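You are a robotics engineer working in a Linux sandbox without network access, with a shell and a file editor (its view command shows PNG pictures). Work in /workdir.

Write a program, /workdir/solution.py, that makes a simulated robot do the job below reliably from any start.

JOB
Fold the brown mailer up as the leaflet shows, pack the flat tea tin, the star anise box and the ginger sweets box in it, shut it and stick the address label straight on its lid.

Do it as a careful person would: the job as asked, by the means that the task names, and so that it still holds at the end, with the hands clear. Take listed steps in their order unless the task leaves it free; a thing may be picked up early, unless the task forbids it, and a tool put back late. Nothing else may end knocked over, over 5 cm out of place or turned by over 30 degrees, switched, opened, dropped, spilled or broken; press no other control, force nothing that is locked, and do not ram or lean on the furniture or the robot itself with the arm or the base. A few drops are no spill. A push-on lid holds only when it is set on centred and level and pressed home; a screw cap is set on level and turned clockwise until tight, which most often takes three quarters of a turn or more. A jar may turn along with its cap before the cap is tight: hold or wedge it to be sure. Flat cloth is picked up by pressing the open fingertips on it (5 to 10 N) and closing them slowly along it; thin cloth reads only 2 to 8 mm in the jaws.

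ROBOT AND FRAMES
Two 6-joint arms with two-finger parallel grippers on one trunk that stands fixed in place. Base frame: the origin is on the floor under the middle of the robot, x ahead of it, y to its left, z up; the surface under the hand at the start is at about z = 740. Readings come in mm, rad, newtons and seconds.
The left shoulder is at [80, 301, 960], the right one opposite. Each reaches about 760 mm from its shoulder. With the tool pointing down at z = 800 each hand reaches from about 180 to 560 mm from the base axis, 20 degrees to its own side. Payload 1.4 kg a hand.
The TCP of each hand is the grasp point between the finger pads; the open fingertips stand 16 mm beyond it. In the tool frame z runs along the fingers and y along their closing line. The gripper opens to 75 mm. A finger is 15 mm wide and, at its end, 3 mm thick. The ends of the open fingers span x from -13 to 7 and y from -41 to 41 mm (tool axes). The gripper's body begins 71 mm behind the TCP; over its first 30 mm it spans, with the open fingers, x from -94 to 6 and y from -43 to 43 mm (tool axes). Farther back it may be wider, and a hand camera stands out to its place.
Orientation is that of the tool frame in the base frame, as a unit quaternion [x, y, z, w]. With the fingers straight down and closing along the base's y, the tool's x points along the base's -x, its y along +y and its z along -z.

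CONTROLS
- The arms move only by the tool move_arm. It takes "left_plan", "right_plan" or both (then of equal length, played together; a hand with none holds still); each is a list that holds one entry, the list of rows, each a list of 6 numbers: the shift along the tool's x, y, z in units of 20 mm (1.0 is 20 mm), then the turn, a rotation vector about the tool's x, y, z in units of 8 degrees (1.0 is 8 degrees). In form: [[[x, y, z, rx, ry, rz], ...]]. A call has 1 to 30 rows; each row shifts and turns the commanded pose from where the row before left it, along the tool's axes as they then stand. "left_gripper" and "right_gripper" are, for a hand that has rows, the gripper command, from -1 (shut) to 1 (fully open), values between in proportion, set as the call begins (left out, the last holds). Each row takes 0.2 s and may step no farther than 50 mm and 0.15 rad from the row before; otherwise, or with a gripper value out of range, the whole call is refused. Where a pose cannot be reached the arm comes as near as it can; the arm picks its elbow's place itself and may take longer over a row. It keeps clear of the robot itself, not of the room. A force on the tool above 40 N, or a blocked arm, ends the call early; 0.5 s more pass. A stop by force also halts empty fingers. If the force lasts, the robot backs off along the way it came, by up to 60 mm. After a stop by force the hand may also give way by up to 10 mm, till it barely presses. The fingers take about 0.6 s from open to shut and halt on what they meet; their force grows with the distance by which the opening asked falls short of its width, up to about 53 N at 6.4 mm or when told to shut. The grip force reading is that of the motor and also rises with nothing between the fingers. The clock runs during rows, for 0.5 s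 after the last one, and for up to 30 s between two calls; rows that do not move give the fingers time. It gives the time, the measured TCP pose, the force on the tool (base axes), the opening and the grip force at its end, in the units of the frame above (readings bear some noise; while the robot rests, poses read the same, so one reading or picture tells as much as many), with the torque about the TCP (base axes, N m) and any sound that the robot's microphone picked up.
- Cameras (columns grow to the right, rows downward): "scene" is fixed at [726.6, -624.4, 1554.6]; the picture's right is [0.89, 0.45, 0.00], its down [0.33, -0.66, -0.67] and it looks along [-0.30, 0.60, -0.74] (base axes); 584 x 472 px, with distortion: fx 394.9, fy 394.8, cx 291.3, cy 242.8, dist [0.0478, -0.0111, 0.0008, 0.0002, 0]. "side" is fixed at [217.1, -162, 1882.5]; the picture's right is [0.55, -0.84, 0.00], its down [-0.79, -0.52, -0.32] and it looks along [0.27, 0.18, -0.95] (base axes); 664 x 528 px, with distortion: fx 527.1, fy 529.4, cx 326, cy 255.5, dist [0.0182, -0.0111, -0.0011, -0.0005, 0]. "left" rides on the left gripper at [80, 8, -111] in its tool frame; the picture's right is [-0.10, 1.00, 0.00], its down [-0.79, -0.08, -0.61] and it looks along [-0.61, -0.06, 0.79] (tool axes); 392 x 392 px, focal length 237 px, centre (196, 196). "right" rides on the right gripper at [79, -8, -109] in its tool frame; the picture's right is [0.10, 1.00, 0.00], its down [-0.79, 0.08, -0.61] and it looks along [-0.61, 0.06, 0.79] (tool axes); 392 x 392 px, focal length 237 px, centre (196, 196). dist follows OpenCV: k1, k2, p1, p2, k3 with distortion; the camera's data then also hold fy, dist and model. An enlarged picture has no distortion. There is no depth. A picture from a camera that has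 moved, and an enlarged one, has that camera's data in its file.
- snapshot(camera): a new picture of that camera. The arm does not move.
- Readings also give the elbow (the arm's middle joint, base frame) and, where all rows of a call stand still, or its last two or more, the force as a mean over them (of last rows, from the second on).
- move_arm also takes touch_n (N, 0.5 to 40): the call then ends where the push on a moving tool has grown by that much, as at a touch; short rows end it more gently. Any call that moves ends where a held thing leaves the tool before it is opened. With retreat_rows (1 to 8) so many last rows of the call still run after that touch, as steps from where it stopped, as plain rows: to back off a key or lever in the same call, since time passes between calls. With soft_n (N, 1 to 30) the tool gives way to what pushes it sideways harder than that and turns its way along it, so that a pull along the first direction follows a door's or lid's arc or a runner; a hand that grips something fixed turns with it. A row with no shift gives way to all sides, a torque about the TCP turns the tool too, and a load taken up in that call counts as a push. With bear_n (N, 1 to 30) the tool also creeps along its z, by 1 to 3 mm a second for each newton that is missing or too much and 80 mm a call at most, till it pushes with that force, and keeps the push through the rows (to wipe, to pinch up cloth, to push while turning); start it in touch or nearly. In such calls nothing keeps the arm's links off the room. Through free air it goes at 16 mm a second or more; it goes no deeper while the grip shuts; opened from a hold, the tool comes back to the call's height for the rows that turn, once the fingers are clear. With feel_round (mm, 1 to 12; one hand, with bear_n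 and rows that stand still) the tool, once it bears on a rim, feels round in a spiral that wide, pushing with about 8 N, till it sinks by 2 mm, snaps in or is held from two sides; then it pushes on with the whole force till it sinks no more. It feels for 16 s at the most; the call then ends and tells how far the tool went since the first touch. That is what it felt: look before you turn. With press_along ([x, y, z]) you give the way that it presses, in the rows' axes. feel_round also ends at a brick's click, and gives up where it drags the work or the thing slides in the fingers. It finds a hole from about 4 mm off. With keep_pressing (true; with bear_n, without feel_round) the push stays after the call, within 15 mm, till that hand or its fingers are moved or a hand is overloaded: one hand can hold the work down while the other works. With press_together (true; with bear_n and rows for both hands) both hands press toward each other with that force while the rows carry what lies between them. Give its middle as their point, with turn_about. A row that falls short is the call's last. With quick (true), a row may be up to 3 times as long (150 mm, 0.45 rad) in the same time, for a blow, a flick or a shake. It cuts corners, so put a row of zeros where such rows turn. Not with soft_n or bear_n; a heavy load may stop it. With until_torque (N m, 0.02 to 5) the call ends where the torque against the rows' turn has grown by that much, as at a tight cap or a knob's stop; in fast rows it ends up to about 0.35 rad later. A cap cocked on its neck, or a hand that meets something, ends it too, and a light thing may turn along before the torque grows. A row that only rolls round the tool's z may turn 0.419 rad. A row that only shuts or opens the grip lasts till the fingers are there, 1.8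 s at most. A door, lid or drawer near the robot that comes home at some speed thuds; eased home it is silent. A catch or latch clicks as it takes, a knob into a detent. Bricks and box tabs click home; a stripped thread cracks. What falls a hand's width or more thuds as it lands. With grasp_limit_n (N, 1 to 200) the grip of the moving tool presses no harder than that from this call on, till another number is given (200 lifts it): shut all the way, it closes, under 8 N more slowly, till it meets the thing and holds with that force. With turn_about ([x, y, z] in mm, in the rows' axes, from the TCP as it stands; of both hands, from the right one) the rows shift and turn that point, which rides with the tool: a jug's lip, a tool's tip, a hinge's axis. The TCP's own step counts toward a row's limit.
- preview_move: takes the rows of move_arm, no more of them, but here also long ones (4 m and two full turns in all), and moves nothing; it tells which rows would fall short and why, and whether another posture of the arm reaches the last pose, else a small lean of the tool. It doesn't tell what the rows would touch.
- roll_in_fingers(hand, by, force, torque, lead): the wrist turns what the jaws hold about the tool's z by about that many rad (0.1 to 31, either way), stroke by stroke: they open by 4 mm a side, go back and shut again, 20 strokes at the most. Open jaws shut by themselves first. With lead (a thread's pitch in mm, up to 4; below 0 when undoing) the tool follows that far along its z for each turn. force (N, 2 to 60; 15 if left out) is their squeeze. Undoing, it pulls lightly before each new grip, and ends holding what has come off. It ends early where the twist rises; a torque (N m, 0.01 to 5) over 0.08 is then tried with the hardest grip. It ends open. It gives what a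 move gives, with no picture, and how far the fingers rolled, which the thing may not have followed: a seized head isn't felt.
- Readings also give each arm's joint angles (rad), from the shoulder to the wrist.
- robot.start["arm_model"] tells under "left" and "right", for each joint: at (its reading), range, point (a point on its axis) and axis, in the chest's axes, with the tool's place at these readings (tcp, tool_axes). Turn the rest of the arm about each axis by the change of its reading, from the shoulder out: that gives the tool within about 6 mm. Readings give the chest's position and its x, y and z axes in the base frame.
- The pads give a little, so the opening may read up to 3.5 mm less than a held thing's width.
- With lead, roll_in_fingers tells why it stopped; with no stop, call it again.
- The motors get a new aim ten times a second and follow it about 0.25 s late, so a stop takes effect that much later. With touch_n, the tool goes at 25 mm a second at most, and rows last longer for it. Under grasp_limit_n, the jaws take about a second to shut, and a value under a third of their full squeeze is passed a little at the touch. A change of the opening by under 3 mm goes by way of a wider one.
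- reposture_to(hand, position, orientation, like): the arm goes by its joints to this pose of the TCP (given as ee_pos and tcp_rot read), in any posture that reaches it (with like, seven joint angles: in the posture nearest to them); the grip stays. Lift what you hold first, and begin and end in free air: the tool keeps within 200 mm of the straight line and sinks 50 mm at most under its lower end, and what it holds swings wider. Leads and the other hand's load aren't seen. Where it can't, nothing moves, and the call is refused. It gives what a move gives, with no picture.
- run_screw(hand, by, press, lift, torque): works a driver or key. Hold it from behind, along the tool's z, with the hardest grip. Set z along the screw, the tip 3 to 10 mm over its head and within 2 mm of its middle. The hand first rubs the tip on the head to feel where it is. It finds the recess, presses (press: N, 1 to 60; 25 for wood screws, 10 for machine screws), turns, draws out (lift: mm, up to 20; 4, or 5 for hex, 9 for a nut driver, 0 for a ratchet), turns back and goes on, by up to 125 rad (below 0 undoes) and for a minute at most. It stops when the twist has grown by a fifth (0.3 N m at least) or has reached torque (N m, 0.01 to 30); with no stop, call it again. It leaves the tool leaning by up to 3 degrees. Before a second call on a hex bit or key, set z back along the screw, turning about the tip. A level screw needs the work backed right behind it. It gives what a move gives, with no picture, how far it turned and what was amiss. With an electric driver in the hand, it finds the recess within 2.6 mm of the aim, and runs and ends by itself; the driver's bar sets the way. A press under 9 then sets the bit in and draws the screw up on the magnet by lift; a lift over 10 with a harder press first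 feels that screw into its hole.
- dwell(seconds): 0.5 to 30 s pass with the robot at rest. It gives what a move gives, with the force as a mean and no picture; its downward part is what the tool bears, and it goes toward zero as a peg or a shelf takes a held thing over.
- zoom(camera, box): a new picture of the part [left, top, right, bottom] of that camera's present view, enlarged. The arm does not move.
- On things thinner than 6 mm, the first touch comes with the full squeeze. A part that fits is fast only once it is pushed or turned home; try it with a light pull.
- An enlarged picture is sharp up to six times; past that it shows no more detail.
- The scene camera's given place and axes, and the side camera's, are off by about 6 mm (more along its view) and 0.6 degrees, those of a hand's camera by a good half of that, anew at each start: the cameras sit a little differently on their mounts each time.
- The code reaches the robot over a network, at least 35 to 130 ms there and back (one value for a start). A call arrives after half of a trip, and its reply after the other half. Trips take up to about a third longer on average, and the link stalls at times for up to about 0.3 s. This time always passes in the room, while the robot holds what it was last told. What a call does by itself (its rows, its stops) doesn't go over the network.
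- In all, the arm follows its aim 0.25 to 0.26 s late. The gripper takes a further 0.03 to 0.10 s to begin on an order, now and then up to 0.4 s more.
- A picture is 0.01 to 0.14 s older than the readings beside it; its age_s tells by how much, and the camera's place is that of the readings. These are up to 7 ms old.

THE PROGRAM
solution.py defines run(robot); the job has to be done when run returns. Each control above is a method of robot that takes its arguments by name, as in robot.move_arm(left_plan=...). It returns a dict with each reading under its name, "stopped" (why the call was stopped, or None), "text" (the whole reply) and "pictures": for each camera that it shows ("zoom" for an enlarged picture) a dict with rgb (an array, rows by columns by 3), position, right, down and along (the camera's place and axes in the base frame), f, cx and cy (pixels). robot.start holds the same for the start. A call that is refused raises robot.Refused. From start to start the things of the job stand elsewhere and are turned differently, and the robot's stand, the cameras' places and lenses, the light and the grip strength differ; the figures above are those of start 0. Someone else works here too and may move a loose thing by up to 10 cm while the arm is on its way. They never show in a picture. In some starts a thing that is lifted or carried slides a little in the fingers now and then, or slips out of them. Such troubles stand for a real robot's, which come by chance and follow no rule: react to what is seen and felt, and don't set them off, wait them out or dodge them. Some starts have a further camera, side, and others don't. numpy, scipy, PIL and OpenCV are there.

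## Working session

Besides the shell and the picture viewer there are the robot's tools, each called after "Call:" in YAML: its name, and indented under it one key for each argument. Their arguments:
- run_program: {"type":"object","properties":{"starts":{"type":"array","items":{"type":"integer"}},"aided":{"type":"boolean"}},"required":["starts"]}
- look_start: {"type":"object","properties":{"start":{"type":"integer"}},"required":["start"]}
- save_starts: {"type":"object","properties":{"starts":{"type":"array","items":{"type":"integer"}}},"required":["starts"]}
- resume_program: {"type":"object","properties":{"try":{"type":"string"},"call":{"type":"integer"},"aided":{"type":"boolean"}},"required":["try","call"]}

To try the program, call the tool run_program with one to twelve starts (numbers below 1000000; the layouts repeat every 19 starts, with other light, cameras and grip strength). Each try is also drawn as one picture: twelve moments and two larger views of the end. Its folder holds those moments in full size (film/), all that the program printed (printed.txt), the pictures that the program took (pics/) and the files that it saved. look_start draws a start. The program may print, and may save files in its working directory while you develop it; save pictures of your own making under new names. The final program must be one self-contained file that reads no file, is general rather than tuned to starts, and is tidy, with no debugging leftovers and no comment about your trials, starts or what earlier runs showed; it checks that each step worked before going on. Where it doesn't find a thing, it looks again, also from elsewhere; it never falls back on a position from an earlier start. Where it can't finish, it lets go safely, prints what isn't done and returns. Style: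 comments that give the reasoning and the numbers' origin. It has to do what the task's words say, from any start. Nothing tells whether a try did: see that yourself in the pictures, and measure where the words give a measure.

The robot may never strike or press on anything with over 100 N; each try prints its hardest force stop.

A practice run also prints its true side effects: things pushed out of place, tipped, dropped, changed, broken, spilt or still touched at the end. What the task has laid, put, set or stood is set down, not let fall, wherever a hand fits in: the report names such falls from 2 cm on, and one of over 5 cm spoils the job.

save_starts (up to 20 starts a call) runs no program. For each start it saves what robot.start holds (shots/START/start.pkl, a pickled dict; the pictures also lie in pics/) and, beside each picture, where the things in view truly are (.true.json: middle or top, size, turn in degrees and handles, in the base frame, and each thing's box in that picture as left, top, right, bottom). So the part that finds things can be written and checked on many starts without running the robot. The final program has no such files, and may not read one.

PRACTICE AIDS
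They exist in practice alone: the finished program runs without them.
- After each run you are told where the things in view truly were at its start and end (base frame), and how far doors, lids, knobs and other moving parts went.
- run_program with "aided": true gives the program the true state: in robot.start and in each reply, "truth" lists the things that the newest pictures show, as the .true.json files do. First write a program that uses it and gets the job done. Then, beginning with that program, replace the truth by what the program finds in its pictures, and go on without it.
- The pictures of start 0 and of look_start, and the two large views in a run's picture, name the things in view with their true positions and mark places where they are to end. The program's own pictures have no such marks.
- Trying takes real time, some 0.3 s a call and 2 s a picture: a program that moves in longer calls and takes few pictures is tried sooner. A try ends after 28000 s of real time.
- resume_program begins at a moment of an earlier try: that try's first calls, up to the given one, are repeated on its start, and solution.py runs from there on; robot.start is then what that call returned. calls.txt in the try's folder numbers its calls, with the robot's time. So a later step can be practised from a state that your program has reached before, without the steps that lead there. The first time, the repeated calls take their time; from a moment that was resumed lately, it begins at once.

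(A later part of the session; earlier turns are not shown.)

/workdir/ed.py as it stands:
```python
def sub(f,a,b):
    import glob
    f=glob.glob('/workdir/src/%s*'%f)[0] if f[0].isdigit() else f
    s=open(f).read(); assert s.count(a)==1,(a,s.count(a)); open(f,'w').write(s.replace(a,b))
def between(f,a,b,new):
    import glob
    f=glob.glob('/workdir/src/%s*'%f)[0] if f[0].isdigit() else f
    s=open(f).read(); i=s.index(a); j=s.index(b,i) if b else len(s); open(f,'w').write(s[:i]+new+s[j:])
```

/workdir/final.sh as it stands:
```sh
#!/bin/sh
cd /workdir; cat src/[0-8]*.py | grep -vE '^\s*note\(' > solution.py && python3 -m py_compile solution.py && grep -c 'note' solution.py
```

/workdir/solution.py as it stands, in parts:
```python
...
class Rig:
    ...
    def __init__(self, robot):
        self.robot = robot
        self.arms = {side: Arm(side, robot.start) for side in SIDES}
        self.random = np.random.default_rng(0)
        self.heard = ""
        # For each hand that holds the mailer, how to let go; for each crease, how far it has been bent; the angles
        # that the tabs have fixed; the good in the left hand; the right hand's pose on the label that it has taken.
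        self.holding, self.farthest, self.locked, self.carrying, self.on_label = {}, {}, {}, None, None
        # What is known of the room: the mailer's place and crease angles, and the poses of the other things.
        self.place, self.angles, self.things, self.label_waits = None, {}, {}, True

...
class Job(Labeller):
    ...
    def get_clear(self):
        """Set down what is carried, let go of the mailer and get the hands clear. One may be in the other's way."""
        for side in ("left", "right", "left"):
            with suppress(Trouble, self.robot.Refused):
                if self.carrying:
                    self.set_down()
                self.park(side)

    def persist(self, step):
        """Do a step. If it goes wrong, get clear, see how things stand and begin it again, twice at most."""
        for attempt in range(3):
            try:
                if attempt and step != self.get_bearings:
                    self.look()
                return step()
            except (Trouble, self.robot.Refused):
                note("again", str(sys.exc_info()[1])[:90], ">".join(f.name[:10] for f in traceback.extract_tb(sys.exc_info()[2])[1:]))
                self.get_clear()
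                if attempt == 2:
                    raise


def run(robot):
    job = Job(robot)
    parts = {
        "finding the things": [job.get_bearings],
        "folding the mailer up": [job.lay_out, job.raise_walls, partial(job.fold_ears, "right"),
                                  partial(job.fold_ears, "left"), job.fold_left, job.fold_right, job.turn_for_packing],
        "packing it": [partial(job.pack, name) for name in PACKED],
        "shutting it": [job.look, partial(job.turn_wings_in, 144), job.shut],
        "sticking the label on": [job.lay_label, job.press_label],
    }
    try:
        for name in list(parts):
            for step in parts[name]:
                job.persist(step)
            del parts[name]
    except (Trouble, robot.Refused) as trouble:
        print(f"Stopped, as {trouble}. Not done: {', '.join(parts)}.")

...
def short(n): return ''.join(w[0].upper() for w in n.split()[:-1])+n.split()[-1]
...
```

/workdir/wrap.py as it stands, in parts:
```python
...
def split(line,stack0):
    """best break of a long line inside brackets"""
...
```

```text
truly, at the end (base frame, mm): brown mailer middle [394.0, 104.0, 741.0], turned -74.0 degrees; ginger sweets box middle [393.0, 109.0, 768.0], turned -74.0 degrees; address label middle [399.0, 84.0, 811.0], turned -73.0 degrees; brown mailer left wall top middle [369.0, 191.0, 811.0], turned to 82.4 degrees (shut 90.0, open 0.0); brown mailer right wall top middle [419.0, 18.0, 811.0], turned to 82.0 degrees (shut 90.0, open 0.0); brown mailer left lid wing middle [372.0, 182.0, 784.0], turned to 91.5 degrees (shut 90.0, open 0.0); brown mailer left outer wall middle [368.0, 194.0, 776.0], turned to 89.6 degrees (shut 90.0, open 0.0); brown mailer left inner wall middle [370.0, 187.0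, 777.0], turned to 97.0 degrees (shut 90.0, open 0.0); brown mailer right front ear middle [388.0, 8.0, 775.0], turned to 89.5 degrees (shut 90.0, open 0.0); brown mailer left back ear middle [400.0, 200.0, 774.0], turned to 89.5 degrees (shut 90.0, open 0.0); brown mailer right lid wing middle [417.0, 27.0, 784.0], turned to 92.6 degrees (shut 90.0, open 0.0); brown mailer right inner wall middle [418.0, 21.0, 777.0], turned to 97.4 degrees (shut 90.0, open 0.0); brown mailer right outer wall middle [420.0, 14.0, 776.0], turned to 89.7 degrees (shut 90.0, open 0.0); brown mailer lid middle [395.0, 104.0, 809.0], turned to 90.1 degrees (shut 90.0, open 0.0); brown mailer tuck flap middle [340.0, 89.0, 777.0], turned to 89.6 degrees (shut 90.0, open 0.0); brown mailer front wall middle [337.0, 88.0, 776.0], turned to 89.1 degrees (shut 90.0, open 0.0)
truly, parts that move: brown mailer left inner wall turns from 90 (shut) to 0 (open) degrees: -0 at the start, -0 to 109.4 on the way, 97 at the end; brown mailer left wall top turns from 90 (shut) to 0 (open) degrees: -0 at the start, -0.2 to 99 on the way, 82.4 at the end; brown mailer left outer wall turns from 90 (shut) to 0 (open) degrees: -0 at the start, -0 to 90.4 on the way, 89.6 at the end; brown mailer left back ear turns from 90 (shut) to 0 (open) degrees: 0 at the start, -31.7 to 145.4 on the way, 89.5 at the end; brown mailer left front ear turns from 90 (shut) to 0 (open) degrees: -0 at the start, -11.2 to 148.8 on the way, 89.5 at the end; brown mailer left lid wing turns from 90 (shut) to 0 (open) degrees: 0 at the start, -20.2 to 154.4 on the way, 91.5 at the end; brown mailer right front ear turns from 90 (shut) to 0 (open) degrees: -0 at the start, -11.2 to 152.1 on the way, 89.5 at the end; brown mailer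 back wall turns from 90 (shut) to 0 (open) degrees: -0 at the start, -0.4 to 106.7 on the way, 91.1 at the end
tag 240604-8648
    again INJECTED in travel raise_wall>push_back>crease>sweep>approach>g
#651 == press_label t=1467: flap=90
#652 == end t=1468: box 394,104,741 y-74 back=91 flap=90 front=89 LBear=90 LFear=90 Lliner=97 Lrim=82 Lwall=90 Lwing=92 lid=90 RBear=90 RFear=90 Rliner=97 Rrim=82 Rwall=90 Rwing=93
 real 2772 cpu 228

start 167: the program ran to its end; ended at 1529 s after 669 calls; force stops 0; side effects: none; picture: runs/069_start167/film.png
truly, at the start (base frame, mm): brown mailer middle [434.0, 121.0, 741.0], turned -132.0 degrees; flat tea tin middle [455.0, 430.0, 748.0], turned 75.0 degrees; brown mailer inside top [437.0, 118.0, 743.0], turned -132.0 degrees; star anise box middle [658.0, 333.0, 748.0], turned 83.0 degrees; ginger sweets box middle [711.0, 171.0, 748.0], turned -53.0 degrees; address label middle [513.0, -286.0, 815.0], turned -93.0 degrees; brown mailer right inner wall middle [298.0, -30.0, 741.0], turned to 0.0 degrees (shut 90.0, open 0.0); brown mailer right wall top middle [323.0, -3.0, 741.0], turned to -0.0 degrees (shut 90.0, open 0.0); brown mailer right outer wall middle [348.0, 26.0, 741.0], turned to -0.0 degrees (shut 90.0, open 0.0); brown mailer left front ear middle [443.0, 269.0, 741.0], turned to -0.0 degrees (shut 90.0, open 0.0); brown mailer right front ear middle [287.0, 96.0, 741.0], turned to -0.0 degrees (shut 90.0, open 0.0); brown mailer front wall middle [364.0, 183.0, 741.0], turned to 0.0 degrees (shut 90.0, open 0.0); brown mailer right back ear middle [425.0, -27.0, 741.0], turned to 0.0 degrees (shut 90.0, open 0.0); brown mailer left outer wall middle [519.0, 216.0, 741.0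], turned to -0.0 degrees (shut 90.0, open 0.0); brown mailer left wall top middle [544.0, 245.0, 741.0], turned to 0.0 degrees (shut 90.0, open 0.0); brown mailer left inner wall middle [569.0, 272.0, 741.0], turned to 0.0 degrees (shut 90.0, open 0.0)
truly, at the end (base frame, mm): brown mailer middle [401.0, 110.0, 741.0], turned -68.0 degrees; flat tea tin middle [413.0, 72.0, 751.0], turned 113.0 degrees; star anise box middle [390.0, 133.0, 751.0], turned 112.0 degrees; ginger sweets box middle [403.0, 108.0, 768.0], turned -68.0 degrees; address label middle [411.0, 88.0, 811.0], turned -67.0 degrees; brown mailer left wall top middle [368.0, 194.0, 811.0], turned to 82.4 degrees (shut 90.0, open 0.0); brown mailer left lid wing middle [372.0, 185.0, 784.0], turned to 93.2 degrees (shut 90.0, open 0.0); brown mailer left outer wall middle [366.0, 197.0, 776.0], turned to 89.6 degrees (shut 90.0, open 0.0); brown mailer left inner wall middle [369.0, 190.0, 777.0], turned to 97.0 degrees (shut 90.0, open 0.0); brown mailer left back ear middle [397.0, 205.0, 774.0], turned to 89.5 degrees (shut 90.0, open 0.0); brown mailer right wall top middle [434.0, 26.0, 811.0], turned to 81.5 degrees (shut 90.0, open 0.0); brown mailer right front ear middle [403.0, 14.0, 775.0], turned to 89.5 degrees (shut 90.0, open 0.0); brown mailer lid middle [401.0, 110.0, 810.0], turned to 89.9 degrees (shut 90.0, open 0.0); brown mailer tuck flap middle [348.0, 89.0, 777.0], turned to 89.8 degrees (shut 90.0, open 0.0); brown mailer front wall middle [345.0, 88.0, 776.0], turned to 89.0 degrees (shut 90.0, open 0.0); brown mailer right lid wing middle [431.0, 34.0, 784.0], turned to 90.1 degrees (shut 90.0, open 0.0)
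truly, parts that move: brown mailer right inner wall turns from 90 (shut) to 0 (open) degrees: 0 at the start, 0 to 109.4 on the way, 97.9 at the end; brown mailer right wall top turns from 90 (shut) to 0 (open) degrees: -0 at the start, -0 to 98.2 on the way, 81.5 at the end; brown mailer right outer wall turns from 90 (shut) to 0 (open) degrees: -0 at the start, -0.4 to 90.4 on the way, 89.7 at the end; brown mailer left front ear turns from 90 (shut) to 0 (open) degrees: -0 at the start, -14.5 to 148.7 on the way, 89.5 at the end; brown mailer right front ear turns from 90 (shut) to 0 (open) degrees: -0 at the start, -14.5 to 146.8 on the way, 89.5 at the end; brown mailer front wall turns from 90 (shut) to 0 (open) degrees: 0 at the start, 0 to 143.3 on the way, 89 at the end; brown mailer right back ear turns from 90 (shut) to 0 (open) degrees: 0 at the start, -23.6 to 134 on the way, 89.5 at the end; brown mailer left outer wall turns from 90 (shut) to 0 (open) degrees: -0 at the start, -0 to 90.4 on the way, 89.6 at the end
tag 240605-0036
    again INJECTED in checked ears_r>fold_ears>ensure>push_ear>crease>g>look>look>park>aim_camera>best>g
    again INJECTED in travel pack1>pack>transfer>take>g
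#668 == press_label t=1528:
#669 == end t=1529: box 401,110,741 y-68 back=91 flap=90 front=89 LBear=90 LFear=90 Lliner=97 Lrim=82 Lwall=90 Lwing=93 lid=90 RBear=90 RFear=90 Rliner=98 Rrim=82 Rwall=90 Rwing=90
 real 2775 cpu 230
```

```bash
cd /workdir; sed -n '/== wings/,$p' runs/069_start164/log.txt | cut -c1-220; echo ------; sed -n '/== lay_out/,/== ears_r/p' runs/069_start166/log.txt | cut -c1-220
```

```text
#610 == wings t=1384: Lwing=90
#613 pinch: |l tip -35,61,224 err -0,1,0 F -1,-1,0 op 2.2
#614 swept: box 419,101,742 y-73 back=83 flap=96 lid=-15 |l tip -35,73,187 err 3,1,0 F -2,1,0 op 2.2
#623 look g: 403,104,-73 sh 67 back=84 lid=0 flap=54 Rwall=84/90 LBear=84
#626 swept: box 418,102,741 y-73 flap=85 lid=4 |l tip -3,58,190 err 1,-1,1 F 1,4,2 op 61.9
#628 swept: flap=123 lid=3 |l tip -4,62,158 err -1,-3,2 F -1,-3,4 op 61.9
#630 swept: flap=129 lid=7 |l tip -1,46,149 err 2,5,2 F 1,3,4 op 44.6
#637 look g: 398,104,-73 sh 67 lid=6 flap=129 Rliner=93
    chock 78/32/105 0.4
#641 swept: box 412,101,741 y-72 lid=32 |l tip -1,-3,122 err 6,13,6 F 2,4,4 op 46.1
  #642 stopped in row 4 (left hand): the held thing left the tool; the commanded pose is now the measured one
  #645 stopped in row 2 (left hand): the held thing left the tool; the commanded pose is now the measured one
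#647 swept: box 407,100,742 y-69 back=91 flap=131 lid=67 |l tip -0,-28,81 err 4,2,8 F 1,3,4 op 43.7
#649 swept: box 408,101,741 y-69 flap=102 lid=74 |l tip -2,-39,82 err 4,3,4 F -3,-2,2 op 50.9
#651 swept: flap=100 lid=77 |l tip -2,-47,81 err 4,6,3 F -2,-2,2 op 68.2
#665 look g: 393,102,-69 sh 68 lid=86 flap=114/93
#666 resync: lid=86 |l tip 7,-35,100 err -2,-5,-3 F -5,-2,-0
#669 swept: flap=88 lid=91 |l tip -0,-30,66 err -4,0,10 F 3,2,18
#676 look g: 393,102,-69 sh 68 lid=86 flap=96
#677 == shut t=1546: lid=87
    found feeder err -0,0,0 sh 91
#685 label: |r tip 342,-132,167 err -1,-1,1 F 1,-0,-1 op 0.2
#688 look g: 393,102,-69 sh 66
    label at [ 1.5  0.5 -1.5] [69.2]
#695 look g: 393,102,-69 sh 63
#702 == lay_label t=1599: box 406,100,741 y-69 flap=88 lid=91
#716 look g: 390,102,-69 sh 64 lid=82 LFear=85/90
#719 swept: box 406,101,741 y-69 flap=88 |l tip -1,-30,67 err -5,0,10 F 2,-2,18
#726 look g: 391,102,-69 sh 66 lid=86 flap=90
#729 swept: flap=88 |l tip -1,-30,67 err -5,1,10 F 2,1,21
#736 look g: 391,102,-69 sh 65 lid=86 flap=90
    label at [2.8 3.3 1.6] [78.]
#740 == press_label t=1722: lid=87
#741 == end t=1723: box 406,101,741 y-69 back=91 flap=93 front=89 LBear=90 LFear=90 Lliner=97 Lrim=82 Lwall=90 Lwing=90 lid=87 RBear=90 RFear=90 Rliner=96 Rrim=83 Rwall=90 Rwing=93
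------
#160 == lay_out t=307: box 423,86,742 y-79
#171 look g: 425,84,-79 sh 85 Lwing=11
#178 swept: box 402,82,788 y-80 tilt51 back=9 front=51 Lwall=1 Lwing=25 lid=4 |l tip -117,72,221 err -1,4,-3 F -1,4,-1
#184 look g: 427,85,-80 sh 85 tilt15 front=15
    l fold the flap cost max 2.9 at 0, mean 1.7
    l fold the flap cost max 1.6 at 1, mean 0.5
#191 swept: box 428,87,741 y-82 back=107 front=21 Lwall=1 Lwing=14 lid=8 Rwall=0 |l tip -63,-3,187 err -1,2,0 F -2,6,-1
#196 look g: 430,86,-82 sh 79 back=45
#202 swept: front=104 |l tip -68,-44,63 err -3,-4,-1 F -2,-4,1
#207 look g: 431,86,-82 sh 79 front=50
#213 swept: box 433,88,741 y-84 back=44 front=140 LFear=-5 RFear=-6 |l tip 3,-10,39 err 7,11,16 F -4,-8,14
#219 look g: 436,87,-84 sh 78 front=84
    again INJECTED in travel raise_wall>push_back>crease>sweep>approach>g
#228 look g: 435,87,-84 sh 80
#235 swept: LBear=-12 lid=6 RBear=-12 |l tip -63,1,41 err 14,8,31 F -5,7,16
#241 look g: 431,86,-82 sh 69 ERR 2,0,-0 back=87 RBear=0/-14 LBear=-6 Lwing=9
#242 == raise_walls t=576: box 429,89,742 y-82 LBear=-32
    l hold the front wall cost max 1.6 at 0, mean 1.6
#247 pinch: box 429,90,742 y-82 back=84 front=90 LBear=-14 |l tip -30,-58,38 err -0,1,2 F 0,1,-0 op 2.2
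#250 look g: 431,88,-82 sh 73 front=94 back=83 RBear=-4 LBear=-14
#253 swept: box 420,89,742 y-83 back=95 front=92 RBear=25 |r tip 117,38,36 err 2,8,-2 F 2,7,-1
#258 look g: 427,87,-82 sh 78 RBear=6
#261 swept: box 411,94,741 y-80 back=94 front=95 lid=-3 RBear=31 Rwing=-4 |r tip 68,54,34 err 9,14,-2 F 9,-4,4
#267 look g: 427,86,-83 sh 78 RBear=13
#270 swept: box 426,91,742 y-82 back=78 RBear=146 Rwing=-1 |r tip 59,41,36 err -1,0,0 F 2,-4,3
#276 look g: 429,89,-82 sh 78 back=77 RBear=86
#279 swept: box 432,93,742 y-81 RFear=152 |r tip 59,-32,27 err 0,3,-2 F 1,2,-1
#285 look g: 433,90,-82 sh 79 RFear=91
#291 look g: 411,103,-81 sh 77 Rwall=14
#292 == ears_r t=725: box 409,105,741 y-81
```

View /workdir/runs/069_start164/film.png

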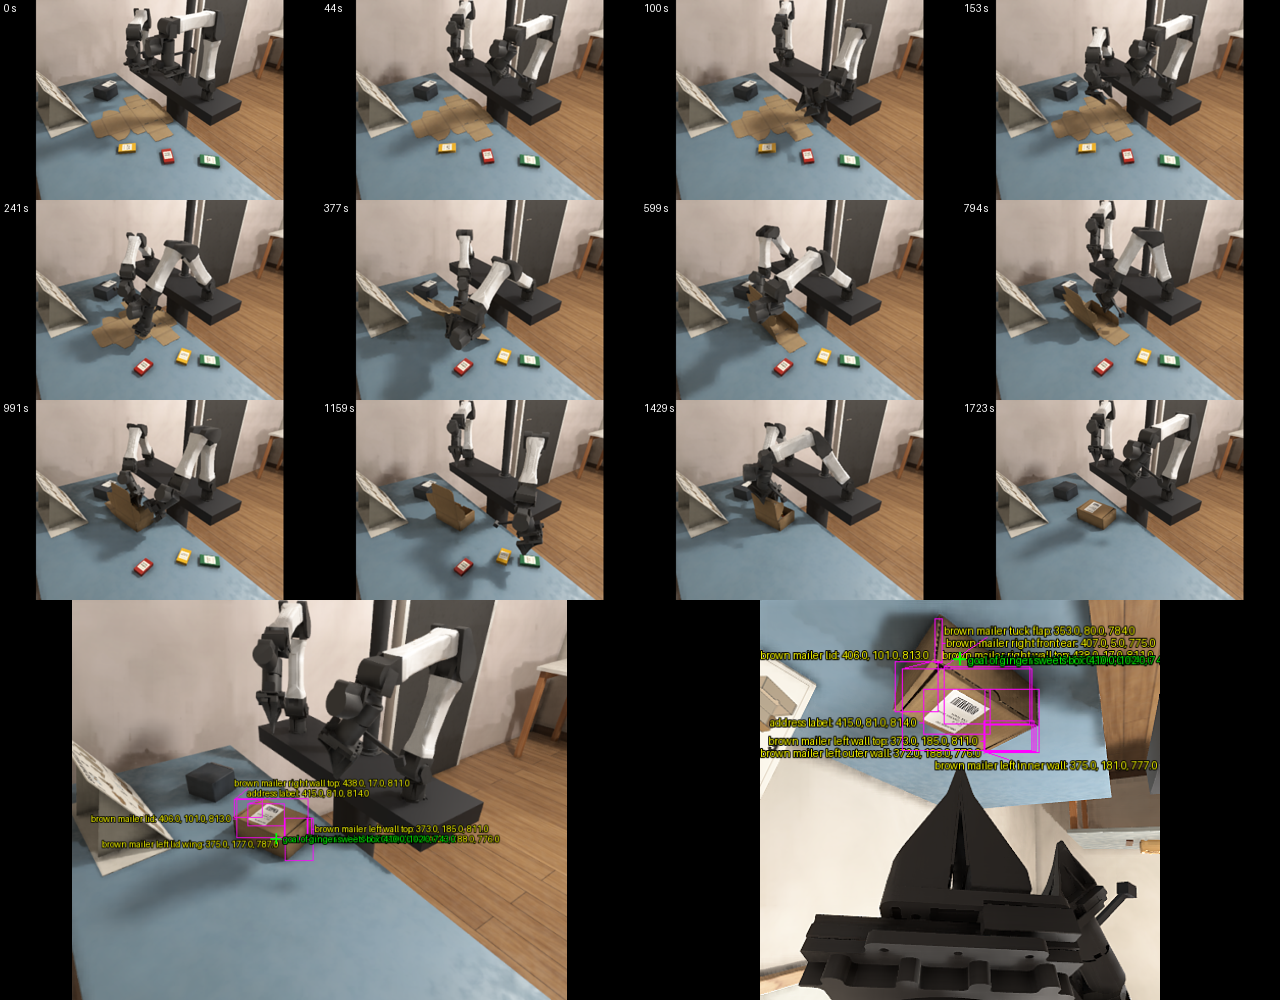

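```bash
cd /workdir; for f in runs/06[3-9]_*/log.txt; do python3 - "$f" <<'EOF'
import sys,re
L=open(sys.argv[1]).read()
if 'chock' not in L or '== end' not in L: sys.exit()
i=L.rfind('chock'); pre=L[:i].split('\n')[-6:]; post=L[i:].split('\n')
fl=[int(x) for l in pre+post[:8] if 'swept' in l for x in re.findall(r' flap=(\d+)',l)]
end=[l for l in post if '== end' in l][0]
lids=[re.search(r'lid=([\d/]+)',l).group(1) for l in post if ' look ' in l and 'lid=' in l]
print(sys.argv[1][5:-8],'flap',fl,'stops',sum('held thing' in l for l in post[:8]),'looks',lids,'end',*re.findall(r'(?:lid|[LR]wing|front)=\d+',end))
EOF
done
```

```text
064_start104 flap [86, 122, 128, 125, 100, 99] stops 2 looks ['89'] end front=88 Lwing=90 lid=91 Rwing=94
064_start110 flap [87, 124, 131, 129, 100, 99] stops 1 looks ['98/88', '98/88', '99/88', '100/89'] end front=89 Lwing=92 lid=89 Rwing=92
064_start112 flap [89, 124, 129, 118, 116, 103] stops 1 looks ['68', '84', '92'] end front=89 Lwing=92 lid=91 Rwing=92
064_start114 flap [86, 124, 129, 128, 101, 99] stops 2 looks ['91'] end front=89 Lwing=90 lid=90 Rwing=94
064_start117 flap [88, 124, 130, 130, 102, 100] stops 1 looks ['88'] end front=89 Lwing=91 lid=89 Rwing=92
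064_start120 flap [84, 121, 127, 128, 124, 100, 99] stops 2 looks ['90'] end front=89 Lwing=91 lid=91 Rwing=92
064_start121 flap [86, 122, 130, 127, 101, 99] stops 2 looks ['88'] end front=89 Lwing=89 lid=89 Rwing=93
064_start122 flap [88, 124, 129, 126, 101, 100] stops 2 looks ['89'] end front=89 Lwing=91 lid=90 Rwing=90
064_start124 flap [137, 130] stops 1 looks ['105/89', '102/89', '99/89', '90'] end front=89 Lwing=92 lid=89 Rwing=94
065_start116 flap [87, 125, 132, 128, 101, 99] stops 2 looks ['90'] end front=89 Lwing=91 lid=89 Rwing=89
065_start117 flap [85, 123, 127, 129, 126, 101, 100] stops 2 looks ['89'] end front=89 Lwing=92 lid=91 Rwing=94
065_start128 flap [87, 125, 129, 131, 130, 102, 100] stops 1 looks ['91'] end front=89 Lwing=89 lid=91 Rwing=92
065_start130 flap [85, 122, 129, 130, 127, 101, 100] stops 2 looks ['90'] end front=89 Lwing=92 lid=89 Rwing=92
065_start131 flap [86, 123, 127, 125, 101, 98] stops 2 looks ['89'] end front=89 Lwing=91 lid=90 Rwing=93
065_start132 flap [86, 121, 127, 130, 126, 101, 100] stops 2 looks ['88'] end front=89 Lwing=90 lid=90 Rwing=92
065_start133 flap [87, 121, 124, 135, 130, 103, 100] stops 2 looks ['90'] end front=89 Lwing=90 lid=91 Rwing=89
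065_start134 flap [87, 122, 130, 128, 102, 101] stops 2 looks ['85', '85', '88'] end front=89 Lwing=92 lid=89 Rwing=92
065_start135 flap [86, 124, 129, 130, 132, 111, 102] stops 0 looks ['91'] end front=89 Lwing=93 lid=91 Rwing=89
065_start136 flap [84, 123, 130, 126, 99, 97] stops 2 looks ['89'] end front=88 Lwing=91 lid=90 Rwing=92
065_start137 flap [83, 123, 128, 127, 100, 98] stops 2 looks ['89'] end front=88 Lwing=92 lid=89 Rwing=92
065_start144 flap [88, 125, 130, 125, 100, 99] stops 3 looks ['88'] end front=88 Lwing=90 lid=89 Rwing=93
068_start151 flap [87, 125, 129, 130, 127, 101, 99] stops 1 looks ['88'] end front=88 Lwing=89 lid=91 Rwing=94
069_start151 flap [90, 126, 131, 129, 101, 100] stops 1 looks ['88'] end front=88 Lwing=91 lid=89 Rwing=93
069_start157 flap [87, 124, 131, 128, 101, 100] stops 2 looks ['95/89'] end front=89 Lwing=91 lid=88 Rwing=90
069_start158 flap [86, 122, 130, 126, 101, 99] stops 2 looks ['90'] end front=89 Lwing=91 lid=90 Rwing=93
069_start160 flap [87, 125, 130, 128, 106, 101] stops 0 looks ['99/89', '98/89', '97/89', '91'] end front=89 Lwing=90 lid=89 Rwing=94
069_start161 flap [87, 123, 129, 128, 101, 98] stops 2 looks ['89', '91'] end front=89 Lwing=90 lid=90 Rwing=92
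069_start162 flap [85, 125, 131, 132, 128, 100, 98] stops 2 looks ['91'] end front=89 Lwing=90 lid=89 Rwing=90
069_start163 flap [86, 122, 128, 133, 107, 102] stops 0 looks ['90'] end front=89 Lwing=89 lid=90 Rwing=93
069_start164 flap [85, 123, 129, 131, 102, 100] stops 2 looks ['86', '86', '82', '86', '86'] end front=89 Lwing=90 lid=87 Rwing=93
069_start165 flap [88, 125, 130, 130, 102, 100] stops 1 looks ['91'] end front=89 Lwing=90 lid=90 Rwing=92
069_start166 flap [87, 124, 130, 131, 103, 102] stops 0 looks ['90'] end front=89 Lwing=92 lid=90 Rwing=93
069_start167 flap [87, 123, 128, 130, 129, 101, 100] stops 2 looks ['90', '90'] end front=89 Lwing=93 lid=90 Rwing=90
069_start702551 flap [88, 125, 130, 125, 100, 98] stops 2 looks ['88'] end front=88 Lwing=90 lid=89 Rwing=93
```

```bash
cd /workdir; cat > /tmp/e5.py <<'EOF'
from ed import *
sub('50','''        self.robot = robot
''','''        self.robot = robot
        # What may cut a step short. A ValueError comes of a fit or a choice that has nothing to go on.
        self.mishaps = Trouble, robot.Refused, ValueError
''')
sub('80','with suppress(Trouble, self.robot.Refused):','with suppress(*self.mishaps):')
sub('80','except (Trouble, self.robot.Refused):','except self.mishaps:')
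sub('80','except (Trouble, robot.Refused) as trouble:','except job.mishaps as trouble:')
EOF
PYTHONPATH=.:$PYTHONPATH python3 /tmp/e5.py; python3 wrap.py; ./final.sh; grep -n 'note\|traceback\|sys\.' solution.py; sed -n 1,25p solution.py; sed -n '/def get_clear/,$p' solution.py; cp solution.py /tmp/solution_v2.py; rm -rf /tmp/src_v2; cp -r src /tmp/src_v2
```

```text
2
9:Units are mm, degrees and newtons unless noted. Sizes of the things are measured on enlarged pictures.
1073:        """Undo a hold, which is noted as the opening that frees it and the shifts that lead away from it."""
"""Fold the brown mailer up, pack the three goods in it, shut it and stick the address label on its lid.

The hands truly lie some degrees off their readings, so both arms are first calibrated on pictures of the flat
blank. From then on the program keeps a model of the mailer: its place and the angle of each crease. Each stroke
is planned on that model, for the stance of the hand that has the most room, and the model is fitted to new
pictures after it; a step that fell short is repeated. The folds follow the leaflet: front and back up, ears in,
side walls rolled over them till the tabs click, goods in, wings in, flap tucked.

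Units are mm, degrees and newtons unless noted. Sizes of the things are measured on enlarged pictures.
"""

import itertools
from contextlib import suppress
from functools import partial

import cv2
import numpy as np
from scipy import ndimage
from scipy.optimize import least_squares
from scipy.spatial import cKDTree
from scipy.spatial.transform import Rotation

X, Y, Z = np.eye(3)


    def get_clear(self):
        """Set down what is carried, let go of the mailer and get the hands clear. One may be in the other's way."""
        for side in ("left", "right", "left"):
            with suppress(*self.mishaps):
                if self.carrying:
                    self.set_down()
                self.park(side)

    def persist(self, step):
        """Do a step. If it goes wrong, get clear, see how things stand and begin it again, twice at most."""
        for attempt in range(3):
            try:
                if attempt and step != self.get_bearings:
                    self.look()
                return step()
            except self.mishaps:
                self.get_clear()
                if attempt == 2:
                    raise


def run(robot):
    job = Job(robot)
    parts = {
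        "finding the things": [job.get_bearings],
        "folding the mailer up": [job.lay_out, job.raise_walls, partial(job.fold_ears, "right"),
                                  partial(job.fold_ears, "left"), job.fold_left, job.fold_right, job.turn_for_packing],
        "packing it": [partial(job.pack, name) for name in PACKED],
        "shutting it": [job.look, partial(job.turn_wings_in, 144), job.shut],
        "sticking the label on": [job.lay_label, job.press_label],
    }
    try:
        for name in list(parts):
            for step in parts[name]:
                job.persist(step)
            del parts[name]
    except job.mishaps as trouble:
        print(f"Stopped, as {trouble}. Not done: {', '.join(parts)}.")
```

Call:
run_program:
  starts: [168,169,170,171,172,173,174,175,176,177,178,179]

```text
start 168: the program ran to its end; ended at 1491 s after 658 calls; force stops 0; side effects: none; picture: runs/070_start168/film.png
truly, at the start (base frame, mm): brown mailer middle [362.0, -35.0, 741.0], turned -116.0 degrees; flat tea tin middle [620.0, 282.0, 748.0], turned 18.0 degrees; brown mailer inside top [366.0, -36.0, 743.0], turned -116.0 degrees; star anise box middle [306.0, 282.0, 748.0], turned 158.0 degrees; ginger sweets box middle [665.0, 58.0, 748.0], turned -6.0 degrees; address label middle [294.0, -424.0, 815.0], turned -66.0 degrees; brown mailer right outer wall middle [306.0, -150.0, 741.0], turned to -0.0 degrees (shut 90.0, open 0.0); brown mailer right wall top middle [290.0, -184.0, 741.0], turned to 0.0 degrees (shut 90.0, open 0.0); brown mailer right front ear middle [229.0, -99.0, 741.0], turned to -0.0 degrees (shut 90.0, open 0.0); brown mailer left front ear middle [330.0, 110.0, 741.0], turned to -0.0 degrees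 (shut 90.0, open 0.0); brown mailer right inner wall middle [274.0, -218.0, 741.0], turned to 0.0 degrees (shut 90.0, open 0.0); brown mailer right back ear middle [395.0, -179.0, 741.0], turned to 0.0 degrees (shut 90.0, open 0.0); brown mailer left inner wall middle [450.0, 148.0, 741.0], turned to 0.0 degrees (shut 90.0, open 0.0); brown mailer left wall top middle [434.0, 115.0, 741.0], turned to 0.0 degrees (shut 90.0, open 0.0); brown mailer left outer wall middle [418.0, 81.0, 741.0], turned to -0.0 degrees (shut 90.0, open 0.0); brown mailer front wall middle [278.0, 6.0, 741.0], turned to 0.0 degrees (shut 90.0, open 0.0)
truly, at the end (base frame, mm): brown mailer middle [397.0, 111.0, 741.0], turned -70.0 degrees; flat tea tin middle [406.0, 80.0, 751.0], turned 110.0 degrees; brown mailer inside top [401.0, 112.0, 743.0], turned -70.0 degrees; star anise box middle [386.0, 140.0, 751.0], turned 110.0 degrees; ginger sweets box middle [396.0, 113.0, 768.0], turned -70.0 degrees; address label middle [406.0, 91.0, 811.0], turned -69.0 degrees; brown mailer left wall top middle [366.0, 196.0, 811.0], turned to 82.1 degrees (shut 90.0, open 0.0); brown mailer left front ear middle [335.0, 185.0, 775.0], turned to 89.5 degrees (shut 90.0, open 0.0); brown mailer left lid wing middle [370.0, 188.0, 784.0], turned to 91.0 degrees (shut 90.0, open 0.0); brown mailer left outer wall middle [365.0, 199.0, 776.0], turned to 89.7 degrees (shut 90.0, open 0.0); brown mailer left inner wall middle [368.0, 192.0, 777.0], turned to 97.2 degrees (shut 90.0, open 0.0); brown mailer right wall top middle [427.0, 26.0, 811.0], turned to 81.9 degrees (shut 90.0, open 0.0); brown mailer left back ear middle [396.0, 207.0, 774.0], turned to 89.5 degrees (shut 90.0, open 0.0);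 brown mailer right front ear middle [396.0, 15.0, 775.0], turned to 89.5 degrees (shut 90.0, open 0.0); brown mailer lid middle [397.0, 111.0, 809.0], turned to 90.0 degrees (shut 90.0, open 0.0); brown mailer right lid wing middle [425.0, 35.0, 784.0], turned to 92.2 degrees (shut 90.0, open 0.0)
truly, parts that move: brown mailer right outer wall turns from 90 (shut) to 0 (open) degrees: -0 at the start, -0.4 to 90.4 on the way, 89.7 at the end; brown mailer right wall top turns from 90 (shut) to 0 (open) degrees: 0 at the start, 0 to 98.8 on the way, 81.9 at the end; brown mailer right front ear turns from 90 (shut) to 0 (open) degrees: -0 at the start, -13.7 to 147.2 on the way, 89.5 at the end; brown mailer left front ear turns from 90 (shut) to 0 (open) degrees: -0 at the start, -13.7 to 147.3 on the way, 89.5 at the end; brown mailer right inner wall turns from 90 (shut) to 0 (open) degrees: 0 at the start, 0 to 105.8 on the way, 97.5 at the end; brown mailer right back ear turns from 90 (shut) to 0 (open) degrees: 0 at the start, -29.6 to 137.7 on the way, 89.5 at the end; brown mailer left inner wall turns from 90 (shut) to 0 (open) degrees: 0 at the start, -0.1 to 109.9 on the way, 97.2 at the end; brown mailer left wall top turns from 90 (shut) to 0 (open) degrees: 0 at the start, 0 to 99.2 on the way, 82.1 at the end

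start 169: the program ran to its end; ended at 1454 s after 641 calls; force stops 0; side effects: none; picture: runs/070_start169/film.png
truly, at the start (base frame, mm): brown mailer middle [348.0, 15.0, 741.0], turned -107.0 degrees; flat tea tin middle [253.0, 345.0, 748.0], turned 9.0 degrees; brown mailer inside top [352.0, 14.0, 743.0], turned -107.0 degrees; star anise box middle [552.0, 203.0, 748.0], turned 147.0 degrees; ginger sweets box middle [369.0, 388.0, 748.0], turned 150.0 degrees; address label middle [456.0, -252.0, 815.0], turned -115.0 degrees; brown mailer right front ear middle [226.0, -70.0, 741.0], turned to -0.0 degrees (shut 90.0, open 0.0); brown mailer right outer wall middle [311.0, -108.0, 741.0], turned to -0.0 degrees (shut 90.0, open 0.0); brown mailer right wall top middle [300.0, -144.0, 741.0], turned to 0.0 degrees (shut 90.0, open 0.0); brown mailer front wall middle [259.0, 42.0, 741.0], turned to 0.0 degrees (shut 90.0, open 0.0); brown mailer right inner wall middle [289.0, -179.0, 741.0], turned to 0.0 degrees (shut 90.0, open 0.0); brown mailer left front ear middle [294.0, 153.0, 741.0], turned to -0.0 degrees (shut 90.0, open 0.0); brown mailer right back ear middle [402.0, -123.0, 741.0], turned to 0.0 degrees (shut 90.0, open 0.0); brown mailer left inner wall middle [407.0, 209.0, 741.0], turned to 0.0 degrees (shut 90.0, open 0.0); brown mailer left wall top middle [396.0, 174.0, 741.0], turned to 0.0 degrees (shut 90.0, open 0.0); brown mailer back wall middle [438.0, -12.0, 741.0], turned to -0.0 degrees (shut 90.0, open 0.0)
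truly, at the end (base frame, mm): brown mailer middle [398.0, 106.0, 741.0], turned -70.0 degrees; flat tea tin middle [407.0, 76.0, 751.0], turned 110.0 degrees; brown mailer inside top [402.0, 108.0, 743.0], turned -70.0 degrees; star anise box middle [386.0, 136.0, 751.0], turned 108.0 degrees; ginger sweets box middle [397.0, 109.0, 768.0], turned 109.0 degrees; address label middle [413.0, 88.0, 812.0], turned -69.0 degrees; brown mailer left wall top middle [368.0, 191.0, 811.0], turned to 84.6 degrees (shut 90.0, open 0.0); brown mailer left lid wing middle [371.0, 183.0, 784.0], turned to 92.4 degrees (shut 90.0, open 0.0); brown mailer left front ear middle [336.0, 180.0, 775.0], turned to 89.5 degrees (shut 90.0, open 0.0); brown mailer left outer wall middle [366.0, 195.0, 776.0], turned to 89.6 degrees (shut 90.0, open 0.0); brown mailer left inner wall middle [369.0, 188.0, 777.0], turned to 94.8 degrees (shut 90.0, open 0.0); brown mailer left back ear middle [398.0, 202.0, 774.0], turned to 89.5 degrees (shut 90.0, open 0.0); brown mailer right wall top middle [428.0, 22.0, 811.0], turned to 81.0 degrees (shut 90.0, open 0.0); brown mailer right front ear middle [397.0, 10.0, 775.0], turned to 89.5 degrees (shut 90.0, open 0.0); brown mailer lid middle [398.0, 107.0, 810.0], turned to 89.5 degrees (shut 90.0, open 0.0); brown mailer right lid wing middle [425.0, 31.0, 784.0], turned to 92.8 degrees (shut 90.0, open 0.0)
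truly, parts that move: brown mailer right front ear turns from 90 (shut) to 0 (open) degrees: -0 at the start, -14.2 to 146.9 on the way, 89.5 at the end; brown mailer right outer wall turns from 90 (shut) to 0 (open) degrees: -0 at the start, -0.6 to 90.4 on the way, 89.7 at the end; brown mailer right wall top turns from 90 (shut) to 0 (open) degrees: 0 at the start, 0 to 98.2 on the way, 81 at the end; brown mailer front wall turns from 90 (shut) to 0 (open) degrees: 0 at the start, 0 to 143.2 on the way, 89.1 at the end; brown mailer right inner wall turns from 90 (shut) to 0 (open) degrees: 0 at the start, 0 to 112.3 on the way, 98.3 at the end; brown mailer left front ear turns from 90 (shut) to 0 (open) degrees: -0 at the start, -14.2 to 152.9 on the way, 89.5 at the end; brown mailer right back ear turns from 90 (shut) to 0 (open) degrees: 0 at the start, -27.7 to 136.8 on the way, 89.5 at the end; brown mailer left inner wall turns from 90 (shut) to 0 (open) degrees: 0 at the start, -0.1 to 106.4 on the way, 94.8 at the end

start 170: the program ran to its end; ended at 1588 s after 716 calls; force stops 0; side effects: none; picture: runs/070_start170/film.png
truly, at the start (base frame, mm): brown mailer middle [496.0, 230.0, 741.0], turned 164.0 degrees; flat tea tin middle [309.0, 488.0, 748.0], turned -35.0 degrees; brown mailer inside top [495.0, 226.0, 743.0], turned 164.0 degrees; star anise box middle [415.0, 584.0, 748.0], turned 31.0 degrees; ginger sweets box middle [548.0, 422.0, 748.0], turned -14.0 degrees; address label middle [504.0, -234.0, 815.0], turned -108.0 degrees; brown mailer right lid wing middle [340.0, 82.0, 741.0], turned to 0.0 degrees (shut 90.0, open 0.0); brown mailer right inner wall middle [301.0, 287.0, 741.0], turned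 to 0.0 degrees (shut 90.0, open 0.0); brown mailer right back ear middle [358.0, 174.0, 741.0], turned to 0.0 degrees (shut 90.0, open 0.0); brown mailer right wall top middle [337.0, 276.0, 741.0], turned to 0.0 degrees (shut 90.0, open 0.0); brown mailer tuck flap middle [419.0, -33.0, 741.0], turned to -0.0 degrees (shut 90.0, open 0.0); brown mailer lid middle [444.0, 52.0, 741.0], turned to -0.0 degrees (shut 90.0, open 0.0); brown mailer right outer wall middle [373.0, 266.0, 741.0], turned to -0.0 degrees (shut 90.0, open 0.0); brown mailer right front ear middle [410.0, 351.0, 741.0], turned to -0.0 degrees (shut 90.0, open 0.0); brown mailer back wall middle [470.0, 140.0, 741.0], turned to -0.0 degrees (shut 90.0, open 0.0); brown mailer left lid wing middle [547.0, 21.0, 741.0], turned to 0.0 degrees (shut 90.0, open 0.0)
truly, at the end (base frame, mm): brown mailer middle [395.0, 116.0, 741.0], turned -71.0 degrees; ginger sweets box middle [399.0, 121.0, 768.0], turned -72.0 degrees; address label middle [399.0, 98.0, 810.0], turned -70.0 degrees; brown mailer left wall top middle [367.0, 201.0, 811.0], turned to 80.9 degrees (shut 90.0, open 0.0); brown mailer right wall top middle [424.0, 30.0, 811.0], turned to 81.1 degrees (shut 90.0, open 0.0); brown mailer left lid wing middle [370.0, 194.0, 782.0], turned to 89.2 degrees (shut 90.0, open 0.0); brown mailer left outer wall middle [365.0, 204.0, 776.0], turned to 89.7 degrees (shut 90.0, open 0.0); brown mailer left inner wall middle [368.0, 198.0, 778.0], turned to 98.5 degrees (shut 90.0, open 0.0); brown mailer right front ear middle [393.0, 20.0, 775.0], turned to 89.5 degrees (shut 90.0, open 0.0); brown mailer left back ear middle [397.0, 211.0, 774.0], turned to 89.5 degrees (shut 90.0, open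 0.0); brown mailer right lid wing middle [422.0, 40.0, 783.0], turned to 94.8 degrees (shut 90.0, open 0.0); brown mailer right inner wall middle [423.0, 34.0, 778.0], turned to 98.2 degrees (shut 90.0, open 0.0); brown mailer right outer wall middle [425.0, 27.0, 776.0], turned to 89.7 degrees (shut 90.0, open 0.0); brown mailer front wall middle [339.0, 97.0, 776.0], turned to 89.1 degrees (shut 90.0, open 0.0); brown mailer lid middle [396.0, 116.0, 808.0], turned to 91.2 degrees (shut 90.0, open 0.0); brown mailer tuck flap middle [342.0, 98.0, 775.0], turned to 88.4 degrees (shut 90.0, open 0.0)
truly, parts that move: brown mailer right lid wing turns from 90 (shut) to 0 (open) degrees: 0 at the start, -0.1 to 159.8 on the way, 94.8 at the end; brown mailer right inner wall turns from 90 (shut) to 0 (open) degrees: 0 at the start, 0 to 110.5 on the way, 98.2 at the end; brown mailer right back ear turns from 90 (shut) to 0 (open) degrees: 0 at the start, -25.3 to 140.4 on the way, 89.5 at the end; brown mailer right wall top turns from 90 (shut) to 0 (open) degrees: 0 at the start, -0.2 to 94.4 on the way, 81.1 at the end; brown mailer tuck flap turns from 90 (shut) to 0 (open) degrees: -0 at the start, -1.5 to 130.3 on the way, 88.4 at the end; brown mailer lid turns from 90 (shut) to 0 (open) degrees: -0 at the start, -15.5 to 91.2 on the way, 91.2 at the end; brown mailer right outer wall turns from 90 (shut) to 0 (open) degrees: -0 at the start, -0.5 to 90.4 on the way, 89.7 at the end; brown mailer right front ear turns from 90 (shut) to 0 (open) degrees: -0 at the start, -17.1 to 150.8 on the way, 89.5 at the end

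start 171: the program ran to its end; ended at 1517 s after 673 calls; force stops 0; side effects: none; picture: runs/070_start171/film.png
truly, at the start (base frame, mm): brown mailer middle [465.0, 142.0, 741.0], turned 118.0 degrees; flat tea tin middle [429.0, 566.0, 748.0], turned 43.0 degrees; brown mailer inside top [461.0, 140.0, 743.0], turned 118.0 degrees; star anise box middle [354.0, 437.0, 748.0], turned 95.0 degrees; ginger sweets box middle [568.0, 418.0, 748.0], turned -177.0 degrees; address label middle [527.0, -213.0, 815.0], turned -126.0 degrees; brown mailer lid middle [300.0, 56.0, 741.0], turned to -0.0 degrees (shut 90.0, open 0.0); brown mailer tuck flap middle [222.0, 15.0, 741.0], turned to -0.0 degrees (shut 90.0, open 0.0); brown mailer left lid wing middle [350.0, -40.0, 741.0], turned to 0.0 degrees (shut 90.0, open 0.0); brown mailer back wall middle [382.0, 99.0, 741.0], turned to -0.0 degrees (shut 90.0, open 0.0); brown mailer right lid wing middle [250.0, 151.0, 741.0], turned to 0.0 degrees (shut 90.0, open 0.0); brown mailer left back ear middle [437.0, -4.0, 741.0], turned to 0.0 degrees (shut 90.0, open 0.0); brown mailer right inner wall middle [370.0, 322.0, 741.0], turned to 0.0 degrees (shut 90.0, open 0.0); brown mailer right back ear middle [329.0, 202.0, 741.0], turned to 0.0 degrees (shut 90.0, open 0.0); brown mailer right wall top middle [388.0, 289.0, 741.0], turned to 0.0 degrees (shut 90.0, open 0.0); brown mailer right outer wall middle [405.0, 255.0, 741.0], turned to -0.0 degrees (shut 90.0, open 0.0)
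truly, at the end (base frame, mm): brown mailer middle [394.0, 101.0, 741.0], turned -70.0 degrees; flat tea tin middle [407.0, 72.0, 751.0], turned 109.0 degrees; brown mailer inside top [398.0, 103.0, 743.0], turned -70.0 degrees; star anise box middle [387.0, 133.0, 751.0], turned 110.0 degrees; ginger sweets box middle [395.0, 108.0, 768.0], turned 109.0 degrees; address label middle [403.0, 83.0, 810.0], turned -68.0 degrees; brown mailer left wall top middle [363.0, 186.0, 811.0], turned to 81.7 degrees (shut 90.0, open 0.0); brown mailer left front ear middle [331.0, 174.0, 776.0], turned to 89.5 degrees (shut 90.0, open 0.0); brown mailer left lid wing middle [367.0, 179.0, 782.0], turned to 89.2 degrees (shut 90.0, open 0.0); brown mailer left outer wall middle [362.0, 189.0, 776.0], turned to 89.7 degrees (shut 90.0, open 0.0); brown mailer left inner wall middle [364.0, 183.0, 778.0], turned to 97.6 degrees (shut 90.0, open 0.0); brown mailer right wall top middle [425.0, 17.0, 811.0], turned to 82.6 degrees (shut 90.0, open 0.0); brown mailer left back ear middle [393.0, 197.0, 774.0], turned to 89.5 degrees (shut 90.0, open 0.0); brown mailer right front ear middle [392.0, 5.0, 776.0], turned to 89.5 degrees (shut 90.0, open 0.0); brown mailer front wall middle [337.0, 81.0, 776.0], turned to 86.8 degrees (shut 90.0, open 0.0); brown mailer lid middle [394.0, 102.0, 808.0], turned to 91.2 degrees (shut 90.0, open 0.0)
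truly, parts that move: brown mailer lid turns from 90 (shut) to 0 (open) degrees: -0 at the start, -13.6 to 91.2 on the way, 91.2 at the end; brown mailer tuck flap turns from 90 (shut) to 0 (open) degrees: -0 at the start, -1.8 to 133.9 on the way, 88.4 at the end; brown mailer left lid wing turns from 90 (shut) to 0 (open) degrees: 0 at the start, -20.2 to 148.1 on the way, 89.2 at the end; brown mailer back wall turns from 90 (shut) to 0 (open) degrees: -0 at the start, -0.4 to 147.6 on the way, 91.1 at the end; brown mailer right lid wing turns from 90 (shut) to 0 (open) degrees: 0 at the start, 0 to 157.9 on the way, 93.3 at the end; brown mailer left back ear turns from 90 (shut) to 0 (open) degrees: 0 at the start, -27.4 to 142.7 on the way, 89.5 at the end; brown mailer right inner wall turns from 90 (shut) to 0 (open) degrees: 0 at the start, 0 to 99 on the way, 96.8 at the end; brown mailer right back ear turns from 90 (shut) to 0 (open) degrees: 0 at the start, -27.4 to 144.1 on the way, 89.5 at the end

start 172: the program ran to its end; ended at 1442 s after 633 calls; force stops 0; side effects: none; picture: runs/070_start172/film.png
truly, at the start (base frame, mm): brown mailer middle [340.0, 54.0, 741.0], turned -105.0 degrees; flat tea tin middle [249.0, 297.0, 748.0], turned 73.0 degrees; brown mailer inside top [343.0, 53.0, 743.0], turned -105.0 degrees; star anise box middle [394.0, 399.0, 748.0], turned 59.0 degrees; ginger sweets box middle [534.0, 285.0, 748.0], turned 117.0 degrees; address label middle [299.0, -366.0, 815.0], turned -94.0 degrees; brown mailer right front ear middle [221.0, -34.0, 741.0], turned to -0.0 degrees (shut 90.0, open 0.0); brown mailer right outer wall middle [307.0, -69.0, 741.0], turned to -0.0 degrees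 (shut 90.0, open 0.0); brown mailer left front ear middle [280.0, 190.0, 741.0], turned to -0.0 degrees (shut 90.0, open 0.0); brown mailer left wall top middle [382.0, 215.0, 741.0], turned to 0.0 degrees (shut 90.0, open 0.0); brown mailer left inner wall middle [392.0, 251.0, 741.0], turned to 0.0 degrees (shut 90.0, open 0.0); brown mailer left outer wall middle [372.0, 178.0, 741.0], turned to -0.0 degrees (shut 90.0, open 0.0); brown mailer front wall middle [250.0, 78.0, 741.0], turned to 0.0 degrees (shut 90.0, open 0.0); brown mailer right wall top middle [297.0, -106.0, 741.0], turned to 0.0 degrees (shut 90.0, open 0.0); brown mailer right inner wall middle [288.0, -142.0, 741.0], turned to 0.0 degrees (shut 90.0, open 0.0); brown mailer right back ear middle [399.0, -82.0, 741.0], turned to 0.0 degrees (shut 90.0, open 0.0)
truly, at the end (base frame, mm): brown mailer middle [397.0, 108.0, 741.0], turned -71.0 degrees; flat tea tin middle [408.0, 77.0, 751.0], turned 108.0 degrees; brown mailer inside top [400.0, 109.0, 743.0], turned -71.0 degrees; star anise box middle [385.0, 137.0, 751.0], turned 109.0 degrees; ginger sweets box middle [395.0, 112.0, 768.0], turned 109.0 degrees; address label middle [401.0, 86.0, 814.0], turned -69.0 degrees; brown mailer left wall top middle [367.0, 193.0, 811.0], turned to 81.8 degrees (shut 90.0, open 0.0); brown mailer left lid wing middle [369.0, 185.0, 786.0], turned to 89.4 degrees (shut 90.0, open 0.0); brown mailer left front ear middle [336.0, 182.0, 775.0], turned to 89.5 degrees (shut 90.0, open 0.0); brown mailer left outer wall middle [366.0, 196.0, 776.0], turned to 89.7 degrees (shut 90.0, open 0.0); brown mailer left inner wall middle [368.0, 189.0, 777.0], turned to 97.5 degrees (shut 90.0, open 0.0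); brown mailer right wall top middle [426.0, 23.0, 811.0], turned to 81.9 degrees (shut 90.0, open 0.0); brown mailer left back ear middle [397.0, 203.0, 774.0], turned to 89.5 degrees (shut 90.0, open 0.0); brown mailer right front ear middle [395.0, 12.0, 775.0], turned to 89.5 degrees (shut 90.0, open 0.0); brown mailer lid middle [397.0, 108.0, 812.0], turned to 87.7 degrees (shut 90.0, open 0.0); brown mailer right lid wing middle [423.0, 31.0, 786.0], turned to 92.1 degrees (shut 90.0, open 0.0)
truly, parts that move: brown mailer right front ear turns from 90 (shut) to 0 (open) degrees: -0 at the start, -13.1 to 148.7 on the way, 89.5 at the end; brown mailer right outer wall turns from 90 (shut) to 0 (open) degrees: -0 at the start, -0.2 to 90.4 on the way, 89.7 at the end; brown mailer left front ear turns from 90 (shut) to 0 (open) degrees: -0 at the start, -13.1 to 154.5 on the way, 89.5 at the end; brown mailer left wall top turns from 90 (shut) to 0 (open) degrees: 0 at the start, 0 to 99.3 on the way, 81.8 at the end; brown mailer left inner wall turns from 90 (shut) to 0 (open) degrees: 0 at the start, -0.1 to 110.3 on the way, 97.5 at the end; brown mailer left outer wall turns from 90 (shut) to 0 (open) degrees: -0 at the start, -0 to 90.4 on the way, 89.7 at the end; brown mailer front wall turns from 90 (shut) to 0 (open) degrees: 0 at the start, 0 to 142.6 on the way, 88.8 at the end; brown mailer right wall top turns from 90 (shut) to 0 (open) degrees: 0 at the start, 0 to 98.5 on the way, 81.9 at the end

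start 173: the program ran to its end; ended at 1330 s after 588 calls; force stops 0; side effects: none; picture: runs/070_start173/film.png
truly, at the start (base frame, mm): brown mailer middle [387.0, 134.0, 741.0], turned -91.0 degrees; flat tea tin middle [519.0, 370.0, 748.0], turned -29.0 degrees; brown mailer inside top [391.0, 134.0, 743.0], turned -91.0 degrees; star anise box middle [628.0, 419.0, 748.0], turned 61.0 degrees; ginger sweets box middle [553.0, 556.0, 748.0], turned 32.0 degrees; address label middle [559.0, -215.0, 815.0], turned -67.0 degrees; brown mailer right front ear middle [293.0, 19.0, 741.0], turned to -0.0 degrees (shut 90.0, open 0.0); brown mailer right wall top middle [385.0, -32.0, 741.0], turned to 0.0 degrees (shut 90.0, open 0.0); brown mailer right outer wall middle [385.0, 6.0, 741.0], turned to -0.0 degrees (shut 90.0, open 0.0); brown mailer right inner wall middle [384.0, -70.0, 741.0], turned to 0.0 degrees (shut 90.0, open 0.0); brown mailer front wall middle [294.0, 135.0, 741.0], turned to -0.0 degrees (shut 90.0, open 0.0); brown mailer right back ear middle [477.0, 16.0, 741.0], turned to 0.0 degrees (shut 90.0, open 0.0); brown mailer back wall middle [481.0, 132.0, 741.0], turned to -0.0 degrees (shut 90.0, open 0.0); brown mailer left front ear middle [297.0, 251.0, 741.0], turned to -0.0 degrees (shut 90.0, open 0.0); brown mailer left outer wall middle [389.0, 262.0, 741.0], turned to -0.0 degrees (shut 90.0, open 0.0); brown mailer right lid wing middle [571.0, 23.0, 741.0], turned to 0.0 degrees (shut 90.0, open 0.0)
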